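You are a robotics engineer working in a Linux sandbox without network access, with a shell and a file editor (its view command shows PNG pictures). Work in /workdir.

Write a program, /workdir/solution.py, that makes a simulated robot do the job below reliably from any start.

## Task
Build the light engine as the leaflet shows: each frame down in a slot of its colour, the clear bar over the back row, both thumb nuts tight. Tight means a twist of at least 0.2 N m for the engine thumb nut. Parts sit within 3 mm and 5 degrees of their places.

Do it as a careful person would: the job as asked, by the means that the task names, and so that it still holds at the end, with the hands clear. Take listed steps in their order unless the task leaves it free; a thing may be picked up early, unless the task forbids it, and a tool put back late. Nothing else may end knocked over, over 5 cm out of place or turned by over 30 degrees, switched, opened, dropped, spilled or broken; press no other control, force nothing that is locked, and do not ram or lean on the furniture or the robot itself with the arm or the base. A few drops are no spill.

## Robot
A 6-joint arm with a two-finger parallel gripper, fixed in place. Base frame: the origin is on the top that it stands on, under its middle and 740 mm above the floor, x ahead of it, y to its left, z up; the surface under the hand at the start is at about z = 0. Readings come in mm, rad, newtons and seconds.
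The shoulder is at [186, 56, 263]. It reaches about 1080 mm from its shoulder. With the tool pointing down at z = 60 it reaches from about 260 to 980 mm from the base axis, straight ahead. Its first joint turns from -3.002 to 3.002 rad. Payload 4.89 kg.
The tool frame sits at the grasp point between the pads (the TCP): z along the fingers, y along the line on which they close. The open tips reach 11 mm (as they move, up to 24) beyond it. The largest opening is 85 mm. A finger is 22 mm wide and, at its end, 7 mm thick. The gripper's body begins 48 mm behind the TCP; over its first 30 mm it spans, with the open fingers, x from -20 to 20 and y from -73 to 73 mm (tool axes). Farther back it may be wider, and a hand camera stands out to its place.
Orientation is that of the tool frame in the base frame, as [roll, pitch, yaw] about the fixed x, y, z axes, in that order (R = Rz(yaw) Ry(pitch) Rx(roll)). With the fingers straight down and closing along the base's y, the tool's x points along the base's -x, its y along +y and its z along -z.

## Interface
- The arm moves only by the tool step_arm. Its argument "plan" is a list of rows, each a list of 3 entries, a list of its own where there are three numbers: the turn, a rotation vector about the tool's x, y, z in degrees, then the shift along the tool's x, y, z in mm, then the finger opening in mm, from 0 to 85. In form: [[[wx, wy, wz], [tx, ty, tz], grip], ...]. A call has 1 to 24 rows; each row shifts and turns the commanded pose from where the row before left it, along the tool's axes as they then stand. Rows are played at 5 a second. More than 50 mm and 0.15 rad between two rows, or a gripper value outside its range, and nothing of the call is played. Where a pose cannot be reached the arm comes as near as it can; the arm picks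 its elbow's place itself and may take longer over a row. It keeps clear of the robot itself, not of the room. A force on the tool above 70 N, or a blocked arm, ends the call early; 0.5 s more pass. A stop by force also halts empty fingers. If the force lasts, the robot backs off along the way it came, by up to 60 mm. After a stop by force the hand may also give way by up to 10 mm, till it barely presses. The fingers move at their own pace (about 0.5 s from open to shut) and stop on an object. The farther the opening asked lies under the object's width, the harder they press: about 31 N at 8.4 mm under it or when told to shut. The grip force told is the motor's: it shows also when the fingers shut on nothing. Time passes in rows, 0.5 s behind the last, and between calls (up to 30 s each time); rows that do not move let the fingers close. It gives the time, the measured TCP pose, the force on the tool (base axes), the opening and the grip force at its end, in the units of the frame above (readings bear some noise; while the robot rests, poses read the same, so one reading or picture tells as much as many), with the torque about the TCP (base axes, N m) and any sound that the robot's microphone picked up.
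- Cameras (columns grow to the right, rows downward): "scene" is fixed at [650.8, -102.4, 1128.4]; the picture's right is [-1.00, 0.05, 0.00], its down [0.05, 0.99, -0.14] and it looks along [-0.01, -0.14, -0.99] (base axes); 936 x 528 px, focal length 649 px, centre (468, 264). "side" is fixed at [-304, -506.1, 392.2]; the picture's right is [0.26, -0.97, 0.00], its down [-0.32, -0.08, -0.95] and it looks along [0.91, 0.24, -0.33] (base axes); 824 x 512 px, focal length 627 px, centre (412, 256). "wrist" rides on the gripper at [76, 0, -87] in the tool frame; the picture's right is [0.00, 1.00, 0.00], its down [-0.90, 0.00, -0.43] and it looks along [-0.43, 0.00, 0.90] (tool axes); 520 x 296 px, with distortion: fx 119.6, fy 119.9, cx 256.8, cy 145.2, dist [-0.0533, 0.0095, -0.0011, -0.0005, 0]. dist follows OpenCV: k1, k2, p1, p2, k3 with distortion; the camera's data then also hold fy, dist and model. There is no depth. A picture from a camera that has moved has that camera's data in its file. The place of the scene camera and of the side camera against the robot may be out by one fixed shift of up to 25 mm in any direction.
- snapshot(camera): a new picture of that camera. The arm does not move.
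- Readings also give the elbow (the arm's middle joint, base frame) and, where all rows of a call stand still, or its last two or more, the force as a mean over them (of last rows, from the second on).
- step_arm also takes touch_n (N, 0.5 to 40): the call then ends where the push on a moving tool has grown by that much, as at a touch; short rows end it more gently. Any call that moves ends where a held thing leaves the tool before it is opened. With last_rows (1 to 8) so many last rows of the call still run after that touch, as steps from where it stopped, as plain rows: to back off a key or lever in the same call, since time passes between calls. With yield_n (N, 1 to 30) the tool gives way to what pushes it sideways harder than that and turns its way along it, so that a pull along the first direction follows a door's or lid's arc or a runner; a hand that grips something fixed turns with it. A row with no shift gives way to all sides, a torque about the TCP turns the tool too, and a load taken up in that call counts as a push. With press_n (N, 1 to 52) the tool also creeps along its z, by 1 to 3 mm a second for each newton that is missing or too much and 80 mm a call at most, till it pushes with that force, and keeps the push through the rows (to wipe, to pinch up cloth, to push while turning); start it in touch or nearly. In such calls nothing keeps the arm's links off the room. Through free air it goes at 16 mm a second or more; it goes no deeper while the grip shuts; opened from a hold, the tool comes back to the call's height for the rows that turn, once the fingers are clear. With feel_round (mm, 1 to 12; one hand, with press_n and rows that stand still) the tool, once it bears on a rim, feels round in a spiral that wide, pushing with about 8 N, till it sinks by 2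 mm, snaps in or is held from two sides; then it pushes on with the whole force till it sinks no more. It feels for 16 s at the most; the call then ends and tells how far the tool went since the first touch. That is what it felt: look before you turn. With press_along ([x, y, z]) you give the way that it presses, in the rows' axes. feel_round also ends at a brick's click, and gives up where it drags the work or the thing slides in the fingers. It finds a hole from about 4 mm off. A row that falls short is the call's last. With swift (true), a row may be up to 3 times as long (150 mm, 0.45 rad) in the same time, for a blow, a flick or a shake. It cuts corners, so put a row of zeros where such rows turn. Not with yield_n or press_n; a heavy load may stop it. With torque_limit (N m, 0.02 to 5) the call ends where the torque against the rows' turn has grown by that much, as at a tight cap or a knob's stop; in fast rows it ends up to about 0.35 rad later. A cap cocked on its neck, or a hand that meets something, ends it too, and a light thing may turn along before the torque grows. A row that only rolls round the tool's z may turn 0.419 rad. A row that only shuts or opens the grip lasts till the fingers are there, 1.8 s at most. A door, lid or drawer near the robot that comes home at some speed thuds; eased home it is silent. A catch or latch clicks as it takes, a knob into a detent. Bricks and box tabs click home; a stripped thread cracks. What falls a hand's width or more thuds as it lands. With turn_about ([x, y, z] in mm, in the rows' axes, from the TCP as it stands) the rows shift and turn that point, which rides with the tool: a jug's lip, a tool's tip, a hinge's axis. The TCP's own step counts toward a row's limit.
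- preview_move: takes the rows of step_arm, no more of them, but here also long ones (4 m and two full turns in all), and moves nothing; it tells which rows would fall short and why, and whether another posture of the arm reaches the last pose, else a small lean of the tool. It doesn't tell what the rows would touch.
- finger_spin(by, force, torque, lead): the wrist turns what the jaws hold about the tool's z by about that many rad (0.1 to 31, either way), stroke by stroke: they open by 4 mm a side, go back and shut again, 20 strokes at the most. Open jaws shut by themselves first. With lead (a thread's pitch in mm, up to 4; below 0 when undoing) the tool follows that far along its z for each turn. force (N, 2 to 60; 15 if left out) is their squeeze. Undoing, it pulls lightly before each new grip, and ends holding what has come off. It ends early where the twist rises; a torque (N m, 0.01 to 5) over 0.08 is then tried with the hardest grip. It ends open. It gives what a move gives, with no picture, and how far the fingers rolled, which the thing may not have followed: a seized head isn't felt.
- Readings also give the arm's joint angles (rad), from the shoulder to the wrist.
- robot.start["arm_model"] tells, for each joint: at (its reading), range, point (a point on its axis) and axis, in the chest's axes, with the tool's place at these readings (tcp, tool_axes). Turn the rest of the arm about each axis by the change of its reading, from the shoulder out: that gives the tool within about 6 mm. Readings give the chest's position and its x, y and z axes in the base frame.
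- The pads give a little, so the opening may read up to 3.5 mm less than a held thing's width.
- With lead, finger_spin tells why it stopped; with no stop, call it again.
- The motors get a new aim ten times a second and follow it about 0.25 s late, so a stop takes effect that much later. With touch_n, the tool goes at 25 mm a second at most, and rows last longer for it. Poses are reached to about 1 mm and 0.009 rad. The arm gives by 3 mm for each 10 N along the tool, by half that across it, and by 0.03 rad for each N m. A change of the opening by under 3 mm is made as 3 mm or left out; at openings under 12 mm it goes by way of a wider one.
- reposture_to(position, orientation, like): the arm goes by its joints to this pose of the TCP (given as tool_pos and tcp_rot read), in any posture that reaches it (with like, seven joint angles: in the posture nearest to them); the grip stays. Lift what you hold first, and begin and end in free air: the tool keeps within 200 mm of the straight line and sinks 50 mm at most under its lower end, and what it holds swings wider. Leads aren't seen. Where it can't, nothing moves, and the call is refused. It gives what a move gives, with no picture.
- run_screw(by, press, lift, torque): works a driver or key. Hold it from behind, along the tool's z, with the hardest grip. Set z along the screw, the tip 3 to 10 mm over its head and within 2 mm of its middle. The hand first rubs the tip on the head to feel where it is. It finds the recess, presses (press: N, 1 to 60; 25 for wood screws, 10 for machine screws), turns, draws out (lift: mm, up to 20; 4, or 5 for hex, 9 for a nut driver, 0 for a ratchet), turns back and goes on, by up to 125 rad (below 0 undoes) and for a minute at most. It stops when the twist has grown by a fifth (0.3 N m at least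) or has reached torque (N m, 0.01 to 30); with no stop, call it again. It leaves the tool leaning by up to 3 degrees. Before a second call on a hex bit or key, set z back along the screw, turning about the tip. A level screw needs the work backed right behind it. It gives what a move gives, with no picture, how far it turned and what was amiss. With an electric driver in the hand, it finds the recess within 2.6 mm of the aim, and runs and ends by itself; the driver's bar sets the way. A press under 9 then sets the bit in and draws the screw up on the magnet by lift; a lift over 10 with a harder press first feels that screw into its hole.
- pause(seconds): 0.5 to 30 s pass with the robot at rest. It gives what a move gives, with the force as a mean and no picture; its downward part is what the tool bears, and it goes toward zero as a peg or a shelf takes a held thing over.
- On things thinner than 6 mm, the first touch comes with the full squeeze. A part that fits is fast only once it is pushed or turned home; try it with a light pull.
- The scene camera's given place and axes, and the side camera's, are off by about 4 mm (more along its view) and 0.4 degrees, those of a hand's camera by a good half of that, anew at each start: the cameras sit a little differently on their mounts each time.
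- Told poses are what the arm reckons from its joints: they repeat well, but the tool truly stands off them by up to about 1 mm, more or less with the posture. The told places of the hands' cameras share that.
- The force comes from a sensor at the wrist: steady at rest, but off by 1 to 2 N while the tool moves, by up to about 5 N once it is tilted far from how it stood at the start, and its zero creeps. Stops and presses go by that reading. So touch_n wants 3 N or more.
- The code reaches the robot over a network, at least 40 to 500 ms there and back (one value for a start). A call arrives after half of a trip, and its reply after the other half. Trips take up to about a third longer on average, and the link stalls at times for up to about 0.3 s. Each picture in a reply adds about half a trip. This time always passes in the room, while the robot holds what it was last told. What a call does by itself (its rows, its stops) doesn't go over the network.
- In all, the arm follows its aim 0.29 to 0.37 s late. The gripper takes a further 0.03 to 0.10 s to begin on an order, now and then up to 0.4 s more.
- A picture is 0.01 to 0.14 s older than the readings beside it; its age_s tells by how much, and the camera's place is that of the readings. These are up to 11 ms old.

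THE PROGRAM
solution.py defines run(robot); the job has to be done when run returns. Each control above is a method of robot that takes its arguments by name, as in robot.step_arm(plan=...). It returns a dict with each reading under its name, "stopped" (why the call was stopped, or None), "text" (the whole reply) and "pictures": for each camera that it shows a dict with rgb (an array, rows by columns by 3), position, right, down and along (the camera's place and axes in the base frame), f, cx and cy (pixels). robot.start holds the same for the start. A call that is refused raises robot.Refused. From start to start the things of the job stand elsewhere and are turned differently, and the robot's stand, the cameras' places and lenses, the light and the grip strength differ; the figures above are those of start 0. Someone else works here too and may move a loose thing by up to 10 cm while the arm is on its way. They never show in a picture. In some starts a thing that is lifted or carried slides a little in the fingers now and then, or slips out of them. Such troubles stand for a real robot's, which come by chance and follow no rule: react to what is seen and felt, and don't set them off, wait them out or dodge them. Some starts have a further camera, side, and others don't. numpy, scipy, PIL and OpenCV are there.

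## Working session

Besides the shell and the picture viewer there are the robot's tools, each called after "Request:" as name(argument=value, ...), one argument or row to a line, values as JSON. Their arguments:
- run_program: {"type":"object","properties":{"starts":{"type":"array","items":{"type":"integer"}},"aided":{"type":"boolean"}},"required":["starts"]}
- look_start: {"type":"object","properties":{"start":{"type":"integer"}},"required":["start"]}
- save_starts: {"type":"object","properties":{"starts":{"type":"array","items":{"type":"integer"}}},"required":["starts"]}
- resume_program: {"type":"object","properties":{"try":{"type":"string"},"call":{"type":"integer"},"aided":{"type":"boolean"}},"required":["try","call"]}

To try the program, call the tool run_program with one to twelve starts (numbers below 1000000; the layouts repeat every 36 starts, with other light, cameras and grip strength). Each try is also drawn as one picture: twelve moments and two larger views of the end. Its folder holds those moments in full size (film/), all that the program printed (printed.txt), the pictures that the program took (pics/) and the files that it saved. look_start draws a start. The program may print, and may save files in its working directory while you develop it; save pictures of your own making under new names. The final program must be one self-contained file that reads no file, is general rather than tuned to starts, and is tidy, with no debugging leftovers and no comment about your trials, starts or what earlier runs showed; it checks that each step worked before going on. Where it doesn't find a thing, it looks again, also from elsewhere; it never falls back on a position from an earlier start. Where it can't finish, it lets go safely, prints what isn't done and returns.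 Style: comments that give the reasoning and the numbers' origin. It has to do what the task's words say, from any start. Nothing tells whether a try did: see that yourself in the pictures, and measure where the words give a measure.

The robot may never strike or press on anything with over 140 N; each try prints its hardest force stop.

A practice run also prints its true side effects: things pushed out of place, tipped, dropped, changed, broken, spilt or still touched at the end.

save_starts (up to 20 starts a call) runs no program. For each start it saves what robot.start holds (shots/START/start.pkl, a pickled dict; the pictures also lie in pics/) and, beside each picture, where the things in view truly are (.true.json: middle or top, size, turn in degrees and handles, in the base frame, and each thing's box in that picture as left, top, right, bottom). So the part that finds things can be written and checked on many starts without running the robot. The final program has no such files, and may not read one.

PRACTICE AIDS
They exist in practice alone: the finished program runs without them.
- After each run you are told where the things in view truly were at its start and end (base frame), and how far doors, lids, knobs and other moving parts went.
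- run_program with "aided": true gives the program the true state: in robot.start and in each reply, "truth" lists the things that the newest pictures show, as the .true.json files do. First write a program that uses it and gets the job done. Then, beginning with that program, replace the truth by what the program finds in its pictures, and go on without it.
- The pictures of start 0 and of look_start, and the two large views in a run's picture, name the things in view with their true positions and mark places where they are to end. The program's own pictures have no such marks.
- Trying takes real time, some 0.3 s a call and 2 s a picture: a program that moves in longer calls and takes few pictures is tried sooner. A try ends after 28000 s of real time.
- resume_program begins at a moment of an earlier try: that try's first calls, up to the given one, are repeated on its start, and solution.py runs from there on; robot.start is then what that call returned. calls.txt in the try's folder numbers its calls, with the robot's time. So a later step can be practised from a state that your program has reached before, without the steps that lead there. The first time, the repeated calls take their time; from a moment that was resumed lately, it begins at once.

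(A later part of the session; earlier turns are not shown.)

```bash
cd /workdir && ls && wc -l src/* && cat src/vision.py
```

```text
base_x.py
cal12.pkl
eng_scene.pkl
fit1.pkl
geo.py
leaf.py
mk.py
model0.py
model1.py
model2.py
mont.py
obs.pkl
old
pics
runs
shapefit.py
shots
solution.py
src
start0
t1.py
t10.py
t11.py
t12.py
t13.py
t14.py
t15.py
t16.py
t17.py
t2.py
t3.py
t4.py
t5.py
t6.py
t7.py
t8.py
t9.py
tt.py
v
x1.py
x2.py
x3.py
x4.py
x5.py
x6.py
x7.py
x8.py
x9.py
xbase.py
  132 src/arm.py
  204 src/models.py
  267 src/sight.py
  252 src/vision.py
   82 src/world.py
  937 total
import numpy as np
import cv2
from scipy.spatial.transform import Rotation


def rot(vector):
    return cv2.Rodrigues(np.asarray(vector, float))[0]


def rot_z(degrees):
    return rot([0, 0, np.radians(degrees)])


def pose(p=(0, 0, 0), R=None):
    T = np.eye(4)
    T[:3, 3] = p
    if R is not None:
        T[:3, :3] = R
    return T


def flat(x, y, z=0.0, yaw=0.0):
    return pose((x, y, z), rot_z(yaw))


def inv(T):
    return pose(-T[:3, :3].T @ T[:3, 3], T[:3, :3].T)


def apply(T, X):
    return np.asarray(X, float) @ T[:3, :3].T + T[:3, 3]


def yaw_of(T):
    return np.degrees(np.arctan2(T[1, 0], T[0, 0]))


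def nudged(T, d):
    return T @ pose(d[:3], rot(d[3:]))


def offset(A, B):
    D = inv(A) @ B
    return np.r_[D[:3, 3], Rotation.from_matrix(D[:3, :3]).as_rotvec()]


class Solid:
    def __init__(self, paint, T, size, round_=False):
        self.paint, self.T, self.half, self.round = paint, T, np.array(size, float) / 2, round_


def box(paint, x, y, z):
    lo, hi = np.array([x, y, z], float).T
    return Solid(paint, pose((lo + hi) / 2), np.abs(hi - lo))


def disc(paint, x, y, z, diameter):
    return Solid(paint, pose((x, y, (z[0] + z[1]) / 2)), (diameter, diameter, z[1] - z[0]), True)


def placed(T, solids):
    return [Solid(s.paint, T @ s.T, 2 * s.half, s.round) for s in solids]


HULL = np.array([[x, y, z] for x in (-1, 0, 1) for y in (-1, 0, 1) for z in (-1, 0, 1)], float)


CORNERS = HULL[np.all(HULL != 0, axis=1)]
RIMS = np.array([[np.cos(a), np.sin(a), z] for a in np.arange(12) * np.pi / 6 for z in (-1, 1)])


def outline(solid):
    """The points whose convex hull is the solid."""
    return apply(solid.T, (RIMS if solid.round else CORNERS) * solid.half)


class View:
    _rays = {}

    def __init__(self, picture):
        self.rgb = picture['rgb'].astype(np.float32)
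        self.h, self.w = self.rgb.shape[:2]
        axes = np.array([picture[k] for k in ('right', 'down', 'along')], float).T
        self.T = pose(picture['position'], Rotation.from_matrix(axes).as_matrix())
        self.f = np.array([picture['f'], picture.get('fy', picture['f'])], float)
        self.c = np.array([picture['cx'], picture['cy']], float)
        self.dist = np.array(picture.get('dist', np.zeros(5)), float)
        self.valid = np.ones((self.h, self.w), np.float32)

    def pixels(self, C):
        z = np.maximum(C[..., 2], 1.0)
        x, y = C[..., 0] / z, C[..., 1] / z
        k1, k2, p1, p2, k3 = self.dist
        r2 = np.minimum(x * x + y * y, 9.0)
        k = 1 + r2 * (k1 + r2 * (k2 + r2 * k3))
        return np.stack([x * k + 2 * p1 * x * y + p2 * (r2 + 2 * x * x),
                         y * k + 2 * p2 * x * y + p1 * (r2 + 2 * y * y)], -1) * self.f + self.c

    def project(self, X):
        return self.pixels(apply(inv(self.T), X))

    def rays(self, fine):
        key = (self.w, self.h, fine, *self.f, *self.c, *self.dist)
        if key not in View._rays:
            u, v = np.meshgrid((np.arange(self.w * fine) + 0.5) / fine - 0.5,
                               (np.arange(self.h * fine) + 0.5) / fine - 0.5)
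            x, y = (u - self.c[0]) / self.f[0], (v - self.c[1]) / self.f[1]
            if self.dist.any():
                for _ in range(25):
                    miss = (np.dstack([u, v]) - self.pixels(np.dstack([x, y, np.ones_like(x)]))) / self.f
                    x, y = x + 0.8 * miss[..., 0], y + 0.8 * miss[..., 1]
            View._rays[key] = (x.astype(np.float32), y.astype(np.float32))
        return View._rays[key]

    def window(self, T, solids, margin):
        X = np.concatenate([apply(T @ s.T, HULL * s.half) for s in solids])
        uv = self.project(X)
        lo = np.clip(np.floor(uv.min(0) - margin), 0, [self.w, self.h]).astype(int)
        hi = np.clip(np.ceil(uv.max(0) + margin + 1), 0, [self.w, self.h]).astype(int)
        return lo[0], lo[1], hi[0], hi[1]


def cast(solid, origin, d):
    hx, hy, hz = solid.half.astype(np.float32)
    with np.errstate(divide='ignore', invalid='ignore'):
        def slab(k, h):
            a, b = (-h - origin[k]) / d[k], (h - origin[k]) / d[k]
            return np.minimum(a, b), np.maximum(a, b)
        z_in, z_out = slab(2, hz)
        if solid.round:
            a = d[0] * d[0] + d[1] * d[1]
            side = origin[0] * d[1] - origin[1] * d[0]
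            mid = -(origin[0] * d[0] + origin[1] * d[1]) / a
            reach = np.sqrt(hx * hx * a - side * side) / a
            near, far = np.maximum(mid - reach, z_in), np.minimum(mid + reach, z_out)
            face = np.where(z_in >= near, 2, 0)
        else:
            (x_in, x_out), (y_in, y_out) = slab(0, hx), slab(1, hy)
            near = np.maximum(np.maximum(x_in, y_in), z_in)
            far = np.minimum(np.minimum(x_out, y_out), z_out)
            face = np.where(z_in >= near, 2, np.where(y_in >= near, 1, 0))
        return near, (near < far) & (near > 0), face


def render(view, bodies, window, fine):
    x0, y0, x1, y1 = window
    rx, ry = (r[y0 * fine:y1 * fine, x0 * fine:x1 * fine] for r in view.rays(fine))
    depth = np.full(rx.shape, 1e5, np.float32)
    label = np.zeros(rx.shape, np.int32)
    faces = {(-1, 'table', 2): 0}
    to_camera = inv(view.T)
    for number, (T, solids) in enumerate(bodies):
        if not solids:
            continue
        poses = to_camera @ T @ np.array([s.T for s in solids])
        hulls = (HULL * np.array([s.half for s in solids])[:, None]) @ poses[:, :3, :3].transpose(0, 2, 1) + poses[:, None, :3, 3]
        uv = (view.pixels(hulls) + 0.5 - [x0, y0]) * fine
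        los = np.clip(uv.min(1) - fine, 0, rx.shape[::-1]).astype(int)
        his = np.clip(uv.max(1) + fine + 1, 0, rx.shape[::-1]).astype(int)
        for s, M, lo, hi, ahead in zip(solids, poses, los, his, hulls[..., 2].max(1)):
            if lo[0] >= hi[0] or lo[1] >= hi[1] or ahead < 1:
                continue
            part = np.s_[lo[1]:hi[1], lo[0]:hi[0]]
            R = M[:3, :3].astype(np.float32)
            d = [R[0, k] * rx[part] + R[1, k] * ry[part] + R[2, k] for k in range(3)]
            near, hit, face = cast(s, (-M[:3, :3].T @ M[:3, 3]).astype(np.float32), d)
            hit &= near < depth[part]
            if hit.any():
                sides = (0, 0, 2) if s.paint.endswith('.') else (0, 1, 2)
                codes = np.array([faces.setdefault((number, s.paint, k), len(faces)) for k in sides])
                np.copyto(depth[part], near, where=hit)
                np.copyto(label[part], codes[face], where=hit)
    return label, depth, list(faces), (rx, ry)


def blur(image, sigma):
    return cv2.GaussianBlur(image, (0, 0), sigma, borderType=cv2.BORDER_REPLICATE)


def smooth(image, cell):
    h, w = image.shape[:2]
    small = cv2.resize(image, (max(1, w // cell), max(1, h // cell)), interpolation=cv2.INTER_AREA)
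    return cv2.resize(blur(small, 1.0), (w, h), interpolation=cv2.INTER_LINEAR)


class Match:
    def __init__(self, view, bodies, window, fine=3, soften=0.0, sharp=0.9):
        self.view, self.bodies, self.window, self.fine = view, bodies, window, fine
        x0, y0, x1, y1 = window
        h, w = y1 - y0, x1 - x0
        self.label, self.depth, self.faces, self.rays = render(view, bodies, window, fine)
        self.sigma = float(np.hypot(sharp, soften))
        self.image = view.rgb[y0:y1, x0:x1]
        valid = view.valid[y0:y1, x0:x1]
        if soften:
            self.image, valid = blur(self.image, soften), np.clip(5 * blur(valid, soften) - 4, 0, 1)
        self.cell = (np.arange(h * fine)[:, None] // fine) * w + np.arange(w * fine) // fine
        n = len(self.faces)
        cover = np.bincount((self.label * (h * w) + self.cell).ravel(), minlength=n * h * w)
        cover = cover.astype(np.float32).reshape(n, h, w) / fine ** 2
        self.cover = cover = np.array([blur(c, self.sigma) for c in cover])
        A, I = cover.reshape(n, -1), self.image.reshape(-1, 3)
        self.area = A @ valid.ravel()
        weight = valid
        for _ in range(2):
            Aw = A * weight.ravel()
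            mean = Aw @ I / (Aw.sum(1)[:, None] + 1e-6)
            self.colours = np.linalg.solve(Aw @ A.T + 0.3 * np.eye(n), Aw @ I + 0.3 * mean).astype(np.float32)
            miss = self.image - (A.T @ self.colours).reshape(h, w, 3)
            weight = valid / (1 + (miss ** 2).sum(2) / 60 ** 2)
        self.shade = {}
        cell = int(4 + 5 * soften)
        for k in np.flatnonzero(self.area > 6 * cell ** 2):
            inner = (cover[k] ** 4 * weight)[..., None]
            self.shade[k] = smooth(inner * miss, cell) / (smooth(inner, cell)[..., None] + 0.02)
        for k, shade in self.shade.items():
            miss = miss - cover[k][..., None] * shade
        self.miss, self.valid = miss, valid
        self.weight = valid / (1 + blur((miss ** 2).sum(2), 1.0) / 30 ** 2)

    def slopes(self, body=None):
        h, w = self.weight.shape
        owner = np.array([f[0] for f in self.faces])
        out = np.zeros((6, 3, h * w), np.float32)
        for axis, (one, two) in enumerate(((np.s_[:, :-1], np.s_[:, 1:]), (np.s_[:-1], np.s_[1:]))):
            edge = self.label[one] != self.label[two]
            a, b = self.label[one][edge], self.label[two][edge]
            first = self.depth[one][edge] < self.depth[two][edge]
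            front = owner[np.where(first, a, b)]
            z = np.minimum(self.depth[one][edge], self.depth[two][edge])
            C = np.stack([self.rays[0][one][edge] * z, self.rays[1][one][edge] * z, z], 1).astype(float)
            cells = self.cell[one][edge], self.cell[two][edge]
            jump = self.colours[b] - self.colours[a]
            for k, shade in self.shade.items():
                jump += ((b == k) * 1.0 - (a == k))[:, None] * shade.reshape(-1, 3)[cells[0]]
            if body is None:
                M, sign = np.eye(4), -1.0
            else:
                M, sign = inv(self.view.T) @ self.bodies[body][0], 1.0 * (front == body)
            base = self.view.pixels(C)[:, axis]
            grad = np.stack([self.view.pixels(C + 0.01 * M[:3, k])[:, axis] - base for k in range(3)], 1) / 0.01
            flow = np.c_[grad, np.cross(apply(inv(M), C), grad)] * np.reshape(sign, (-1, 1))
            for k in range(6):
                for c in range(3):
                    value = -flow[:, k] * jump[:, c] / (2 * self.fine)
                    out[k, c] += np.bincount(cells[0], value, h * w) + np.bincount(cells[1], value, h * w)
        return blur(np.ascontiguousarray(out.reshape(18, h, w).transpose(1, 2, 0)), self.sigma).reshape(h, w, 6, 3)

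    def normal(self, body=None):
        J = self.slopes(body).transpose(0, 1, 3, 2).reshape(-1, 6).astype(float)
        Jw = J * np.repeat(self.weight.ravel(), 3)[:, None] / 30 ** 2
        return Jw.T @ J, Jw.T @ self.miss.ravel()
```

```bash
cd /workdir && cat src/arm.py src/models.py
```

```text
from vision import *


def tool_pose(reply):
    return pose(reply['tool_pos'], Rotation.from_euler('xyz', reply['tcp_rot']).as_matrix())


def hand(p, yaw, tilt=0.0):
    """Tool pose at p, fingers down, camera towards yaw; a positive tilt swings the fingers towards the camera."""
    return pose(p, rot_z(yaw) @ np.diag([1.0, -1.0, -1.0]) @ rot([0, np.radians(tilt), 0]))


def lifted(T, dz):
    return pose((0, 0, dz)) @ T


class Kinematics:
    def __init__(self, start):
        model = start['arm_model']
        keep = [0, 1, 3, 4, 5, 6]
        point, axis = np.array(model['point'])[keep], np.array(model['axis'])[keep]
        self.range = np.array(model['range'])[keep]
        self.base = point[0] + np.round(start['chest position'])
        self.upper, self.fore = (np.linalg.norm(np.cross(point[k + 1] - point[k], axis[1])) for k in (1, 2))
        self.beside = (point[4] - point[0]) @ axis[1]
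        self.ahead = (point[4] - point[5]) @ axis[4]
        self.hand = (model['tcp'] - point[4]) @ axis[5]

    def to_wrist(self, T):
        x, z = T[:3, 0], T[:3, 2]
        w = T[:3, 3] - self.hand * z - self.base
        far = max(np.hypot(w[0], w[1]), self.beside + 1)
        swing = np.arctan2(w[1], w[0]) - np.arcsin(self.beside / far)
        x, z = (rot([0, 0, -swing]) @ np.c_[x, z]).T
        pitch = np.arctan2(-z[0], -z[2])
        home = np.array([-np.cos(pitch), 0, np.sin(pitch)])
        roll = np.arctan2(np.cross(home, x) @ z, home @ x)
        return np.array([swing, np.sqrt(far ** 2 - self.beside ** 2), w[2], pitch, -np.arcsin(z[1]), roll])

    def from_wrist(self, w):
        swing, out, up, pitch, lean, roll = w
        S = rot([0, 0, swing])
        R = S @ rot([0, pitch, 0]) @ rot([-lean, 0, 0]) @ np.diag([-1.0, 1.0, -1.0]) @ rot([0, 0, roll])
        return pose(self.base + S @ [out, self.beside, up] + self.hand * R[:, 2], R)

    def joints(self, T):
        swing, out, up, pitch, lean, roll = self.to_wrist(T)
        out, up = out - self.ahead * np.cos(pitch), up + self.ahead * np.sin(pitch)
        bend = np.arccos(np.clip((out ** 2 + up ** 2 - self.upper ** 2 - self.fore ** 2) / (2 * self.upper * self.fore), -1, 1))
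        lift = np.arctan2(out, up) - np.arctan2(self.fore * np.sin(bend), self.upper + self.fore * np.cos(bend))
        return np.array([swing, lift, bend, lift + bend - pitch, lean + np.pi / 2, roll])

    def forward(self, q):
        pitch = q[1] + q[2] - q[3]
        out = self.upper * np.sin(q[1]) + self.fore * np.sin(q[1] + q[2]) + self.ahead * np.cos(pitch)
        up = self.upper * np.cos(q[1]) + self.fore * np.cos(q[1] + q[2]) - self.ahead * np.sin(pitch)
        return self.from_wrist([q[0], out, up, pitch, q[4] - np.pi / 2, q[5]])

    def links(self, T):
        """The arm as rods (end, end, radius) when the tool is at T; the radii are read from pictures of it."""
        swing, lift, bend = self.joints(T)[:3]
        _, out, up = self.to_wrist(T)[:3]
        elbow = self.upper * np.array([np.sin(lift), 0, np.cos(lift)])
        wrist = elbow + self.fore * np.array([np.sin(lift + bend), 0, np.cos(lift + bend)])
        centre, y = np.array([out, self.beside, up]), np.array([0, 1.0, 0])
        knee, z = wrist + self.beside * y, rot([0, 0, -swing]) @ T[:3, 2]
        rods = [(0 * y, (0, 0, -160), 66), (0 * y, 160 * y, 64), (138 * y, elbow + 138 * y, 60), (elbow + 160 * y, elbow, 62),
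                (elbow + 7 * y, wrist + 7 * y, 45), (wrist - 15 * y, knee, 43), (knee + 0.2 * (knee - centre), centre, 43),
                (centre - 20 * z, centre + 100 * z, 43)]
        turn = pose(self.base, rot([0, 0, swing]))
        return [(apply(turn, a), apply(turn, b), r) for a, b, r in rods]

    def reaches(self, T, spare=0.05):
        q = self.joints(T)
        return bool(q[2] > 0.2 and np.all(q > self.range[:, 0] + spare) and np.all(q < self.range[:, 1] - spare))

    def way(self, A, B, step=45.0, turn=0.14):
        a, b = self.to_wrist(A), self.to_wrist(B)
        n = 1
        while True:
            poses = [self.from_wrist(a + (b - a) * k / n) for k in range(n + 1)]
            steps = np.array([offset(P, Q) for P, Q in zip(poses, poses[1:])]).reshape(n, 2, 3)
            need = (np.linalg.norm(steps, axis=2) / [step, turn]).max()
            if need <= 1:
                return poses[1:]
            n = max(n + 1, int(n * need))


class Arm:
    def __init__(self, robot):
        self.robot, self.kin = robot, Kinematics(robot.start)
        self.opening = 85.0
        self.read(robot.start)

    def read(self, reply):
        self.reply, self.T = reply, tool_pose(reply)
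        self.width, self.force = reply['width'], np.array(reply.get('mean force', reply['ft_force']), float)
        return reply

    def rows(self, poses):
        steps = [offset(A, B) for A, B in zip([self.T] + poses, poses)]
        return [[np.degrees(d[3:]).tolist(), d[:3].tolist(), float(self.opening)] for d in steps]

    def play(self, poses, **options):
        return self.read(self.robot.step_arm(plan=self.rows(poses), **options))['stopped']

    def go(self, goal, step=45.0, **options):
        while True:
            poses = self.kin.way(self.T, goal, step)
            stopped = self.play(poses[:24], **options)
            if stopped or len(poses) <= 24:
                return stopped

    def shift(self, d, step=45.0, **options):
        n = int(np.ceil(np.linalg.norm(d) / step + 1e-6))
        return self.play([pose(np.multiply(d, k / n)) @ self.T for k in range(1, n + 1)], **options)

    def grip(self, opening):
        self.opening = opening
        self.play([self.T])

    def trim(self, goal, **options):
        for _ in range(3):
            miss = goal[:3, 3] - self.T[:3, 3]
            turn = Rotation.from_matrix(goal[:3, :3] @ self.T[:3, :3].T).as_rotvec()
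            miss = np.where(np.abs(miss) > (0.6, 0.6, 1.0), np.round(miss), 0)
            turn = np.where(np.abs(turn) > np.radians((0.45, 0.45, 0.3)), turn, 0)
            if not miss.any() and not turn.any():
                break
            if self.play([pose(self.T[:3, 3] + miss, rot(turn) @ self.T[:3, :3])], **options):
                return self.reply['stopped']
        return None
from vision import *

# ---------------------------------------------------------------------------------------------
# Shapes. Sizes are in mm, measured in the hand camera's pictures, by touch and by the jaws.
# A paint that ends in "." looks alike from all sides.
# ---------------------------------------------------------------------------------------------

DECK, GUIDE_TOP, POST_TOP, STUD_TOP, POST_X, BACK_ROW = 12.0, 33.0, 52.5, 71.0, 164.0, 76.0

# The slots in the leaflet's order: colour, x, y, and the turn of the frame's width. The engine's
# x points to the right and its y to the back, as seen from the side of its name plate.
SLOTS = [('red', -86, 0, 90), ('green', -52, 34, 0), ('blue', -18, 0, 90),
         ('brown', -128, 76, 45), ('brown', -128, 0, -45), ('brown', 24, 0, 45),
         ('yellow', 24, 76, 45), ('purple', -52, 76, 45),
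         ('orange', -128, 38, 0), ('orange', -90, 76, 90),
         ('teal', 60, 76, 90), ('pink', 86, 76, 90), ('white', 112, 76, 90), ('white', 138, 76, 90)]
POCKETS = [flat(0, y, 6) for y in range(-108, 109, 36)]
ALONG_Y = rot([-np.pi / 2, 0, 0])


def channels(inner, outer, lip, gap, wall, top):
    """Two upright U-shaped guides that face each other along x."""
    z, solids = (DECK, top), []
    for s in (-1, 1):
        solids.append(box('guide.', (s * inner, s * outer), (-wall, wall), z))
        solids += [box('guide.', (s * lip, s * inner), (t * gap, t * wall), z) for t in (-1, 1)]
    return solids


def engine_shape():
    solids = [box('plate', (-178, 178), (-100, 102), (0, 4)), box('deck', (-174, 174), (-30, 100), (4, DECK)),
              box('deck', (-88, -16), (-96, -30), (4, DECK)), box('label.', (28, 138), (-77.5, -47), (0, 4.2))]
    for colour, x, y, turn in SLOTS:
        mark = [box(colour + '.', (-13.8, 13.8), (-6.1, 6.1), (7, DECK + 0.1))]
        solids += placed(flat(x, y, 0, turn), channels(19, 21.3, 14.6, 3.7, 6.1, GUIDE_TOP) + mark)
    solids += placed(flat(113, 0), channels(21, 23.3, 16.7, 6.7, 9, 30))
    solids += placed(flat(-52, 0), channels(15.8, 18.4, 7.7, 15.8, 18.4, 20))
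    solids += placed(flat(-52, -36), channels(27, 29.6, 23.3, 3.5, 6.2, GUIDE_TOP))
    for x in (-POST_X, POST_X):
        solids += [disc('guide.', x, BACK_ROW, (DECK, POST_TOP), 15), disc('stud', x, BACK_ROW, (POST_TOP, STUD_TOP), 5)]
    return solids


def rack_shape():
    solids = [box('rack', (-26, 26), (-126.5, 126.5), (0, 6))]
    solids += [box('wall', (s * 19.7, s * 22.2), (-126.5, 126.5), (6, 19)) for s in (-1, 1)]
    ends = [-126.5] + [P[1, 3] + s * 4.2 for P in POCKETS for s in (-1, 1)] + [126.5]
    return solids + [box('block', (-19.7, 19.7), ends[k:k + 2], (6, 18)) for k in range(0, 16, 2)]


def frame_shape(colour):
    solids = [box(colour, (-18, 18), (-3, 3), z) for z in ((0, 5), (31, 40))]
    solids += [box(colour, (s * 14, s * 18), (-3, 3), (5, 31)) for s in (-1, 1)]
    solids.append(box('pane.', (-14, 14), (-1.5, 1.5), (5, 31)))
    if colour in ('red', 'green', 'blue'):
        solids.append(box('ribbon', (-10, 10), (-0.5, 0.5), (40, 50)))
    return solids


def lens_shape():
    rings = [((7.4, 25), 31.7), ((-7, 7.4), 36.5), ((-20, -7), 40.9), ((-31, -20), 39)]
    barrel = [disc('black.', 0, 0, y, diameter) for y, diameter in rings]
    return [box('flange', (-26, 26), (25, 31), (0, 48))] + placed(pose((0, 0, 24), ALONG_Y), barrel)


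def fan_shape():
    label = placed(pose((0, 0, 20), ALONG_Y), [disc('label.', 0, 0, (-6.1, 0), 14)])
    return [box('black', (-20, 20), (-6, 6), (0, 40))] + label


def prism_shape():
    return [box('cap', (-15, 15), (-15, 15), z) for z in ((0, 3), (32, 34))] + [box('glass', (-14.3, 14.3), (-14.3, 14.3), (3, 32))]


def bar_shape():
    return [box('clear', (-177, 177), (-19.5, 19.5), (0, 4)), box('handle', (-35, 35), (-7, 7), (4, 22))]


def nut_shape():
    return [disc('brass', 0, 0, (8, 20), 25), disc('brass', 0, 0, (0, 8), 14)]


def leaflet_shape():
    """A board 306 mm high that leans back at 60 degrees from its foot, which runs along x."""
    lean = pose(R=rot([np.radians(60), 0, 0]))
    return placed(lean, [box('paper', (-212.5, 212.5), (0, 306), (-4, 0))]) + [box('easel', (-150, 150), (20, 190), (0, 10))]


def stand_shape():
    """The robot's plate with the drum under it and its mast, in the base frame."""
    return [box('stand', (-118, 158), (-215, 125), (60, 102)), disc('stand', 10, 0, (0, 60), 280), disc('stand', -82, -173, (100, 1300), 60)]


def tip(opening):
    """How far the finger tips reach beyond the TCP: they swing on links 57 mm long."""
    return -32.7 + np.sqrt(57 ** 2 - (opening / 2 - 6) ** 2)


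def strut(a, b, thick, wide):
    """A link of the gripper between two points (y, z) of the tool frame."""
    (y, z), (dy, dz) = np.add(a, b) / 2, np.subtract(b, a)
    return Solid('hand', pose((0, y, z), rot([np.arctan2(dz, dy), 0, 0])), (wide, np.hypot(dy, dz) + thick, thick))


def hand_shape(opening, shut=None):
    """The hand in the tool frame, the two pads first; with shut, the pads fill their way to that opening."""
    shut = opening if shut is None else shut
    y, z = opening / 2, tip(opening)
    solids = [box('hand', (-11, 11), (s * shut / 2, s * (y + 7.5)), (z - 38, tip(shut))) for s in (-1, 1)]
    for s in (-1, 1):
        knuckle, heel = (s * (y + 6.7), z - 44.3), (s * (y + 24.6), z - 50.8)
        solids += [strut((s * (y + 6), z - 19), (s * (y + 14), z - 42), 10, 15), strut(knuckle, heel, 12, 27),
                   strut((s * 12.7, -77), knuckle, 12, 39), strut((s * (58 + y / 7), -62 - y * 0.55), heel, 15, 27)]
    return solids + [box('hand', (-31, 31), (-42, 42), (-145, -63)), box('hand', (30, 97), (-18, 18), (-120, -83)),
                     box('hand', (-64, -30), (-25, 25), (-125, -82))]


# ---------------------------------------------------------------------------------------------
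# Kinds of part, and the ways in which the jaws can hold them.
# ---------------------------------------------------------------------------------------------

def turned(axis, count):
    return [pose(R=rot(np.multiply(axis, 2 * np.pi * k / count))) for k in range(count)]


def rectangle(x, z):
    """Points 1 mm apart, so that their count is an area."""
    return np.array([(a, b) for a in np.arange(x[0] + 0.5, x[1]) for b in np.arange(z[0] + 0.5, z[1])])


class Pinch:
    """Two parallel faces of a part. T puts its y along the closing line, midway between them; the pads
    may bear on the points `bear` (x, z) and stay off `spare`. `area` (mm2) makes a sure hold, and
    `cost` ranks the pinches of one part."""

    def __init__(self, T, width, bear, area, cost=0.0, spare=None):
        self.T, self.width, self.bear, self.area, self.cost, self.spare = T, width, bear, area, cost, spare


class Kind:
    """`turns` leave the part looking the same; `entry` is how deep it goes into its seat."""

    def __init__(self, name, solids, turns, entry, pinches):
        self.name, self.solids, self.turns, self.entry, self.pinches = name, solids, turns, entry, pinches
        self.hull = np.concatenate([outline(s) for s in solids])
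        self.centre = (self.hull.min(0) + self.hull.max(0)) / 2
        self.radius = np.linalg.norm(self.hull - self.centre, axis=1).max()
        self.grips = None

    def lying(self, R, x, y):
        """The pose in which the part, turned by R, rests on the table with its middle over (x, y)."""
        middle = R @ self.centre
        return pose((x - middle[0], y - middle[1], -(self.hull @ R[2]).min()), R)


ACROSS, UPRIGHT = rot_z(90), rot([np.pi / 2, 0, 0])
HALF_TURN = turned((0, 0, 1), 2)
# The six faces that a part can lie on, upright first and upside down last.
RESTS = [np.eye(3)] + [rot(np.multiply(axis, np.pi / 2)) for axis in ((1, 0, 0), (-1, 0, 0), (0, 1, 0), (0, -1, 0), (2, 0, 0))]


def frame_kind(colour):
    # The pads stay off the pane. Held by its edges, a frame shows its face to the hand camera.
    window = rectangle((-13, 13), (6, 30))
    faces = np.r_[rectangle((-18, 18), (31, 40)), rectangle((-18, 18), (0, 5))]
    pinches = [Pinch(pose(R=ACROSS), 36, rectangle((-3, 3), (0, 40)), 72),
               Pinch(pose(), 6, faces, 190, 0.5, window)]
    if colour not in ('red', 'green', 'blue'):
        pinches.append(Pinch(pose((0, 0, 20), UPRIGHT), 40, rectangle((-18, 18), (-3, 3)), 72, 0.6))
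    return Kind(colour, frame_shape(colour), HALF_TURN, GUIDE_TOP - DECK, pinches)


def lens_kind():
    flange = rectangle((-26, 26), (0, 48))
    flange = flange[np.hypot(flange[:, 0], flange[:, 1] - 24) > 17]
    rim = rectangle((-3, 3), (-24, 24))
    return Kind('lens', lens_shape(), [pose()], GUIDE_TOP - DECK,
                [Pinch(pose((0, 0, 24), ACROSS), 40, rectangle((-20, 7), (-7, 3)), 220),
                 Pinch(pose((0, 28, 0)), 6, flange, 170, 1.0),
                 Pinch(pose((0, 28, 24), ACROSS), 52, rim, 90, 1.5),
                 Pinch(pose((0, 0, 24), rot([0, np.pi / 2, 0]) @ ACROSS), 40, rectangle((-20, 7), (-7, 7)), 220, 0.5)])


def fan_kind():
    hub = pose((0, 0, 20))
    return Kind('fan', fan_shape(), [hub @ S @ inv(hub) for S in turned((0, 1, 0), 4)], 30 - DECK,
                [Pinch(pose(R=ACROSS), 40, rectangle((-6, 6), (0, 40)), 140),
                 Pinch(pose(), 12, rectangle((-20, 20), (0, 40)), 250, 0.3),
                 Pinch(pose((0, 0, 20), UPRIGHT), 40, rectangle((-20, 20), (-6, 6)), 140, 0.3)])


def prism_kind():
    return Kind('prism', prism_shape(), turned((0, 0, 1), 4), 20 - DECK,
                [Pinch(pose(), 30, rectangle((-15, 15), (0, 34)), 260),
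                 Pinch(pose((0, 0, 17), UPRIGHT), 34, rectangle((-15, 15), (-15, 15)), 260, 0.5)])


def bar_kind():
    return Kind('bar', bar_shape(), HALF_TURN, STUD_TOP - POST_TOP, [Pinch(pose(), 14, rectangle((-35, 35), (5, 22)), 330)])


def nut_kind():
    # It slips 8 mm over the stud's plain end before the thread takes it.
    return Kind('nut', nut_shape(), turned((0, 0, 1), 12), 8.0, [Pinch(pose(), 25, rectangle((-4, 4), (8, 20)), 85)])
```

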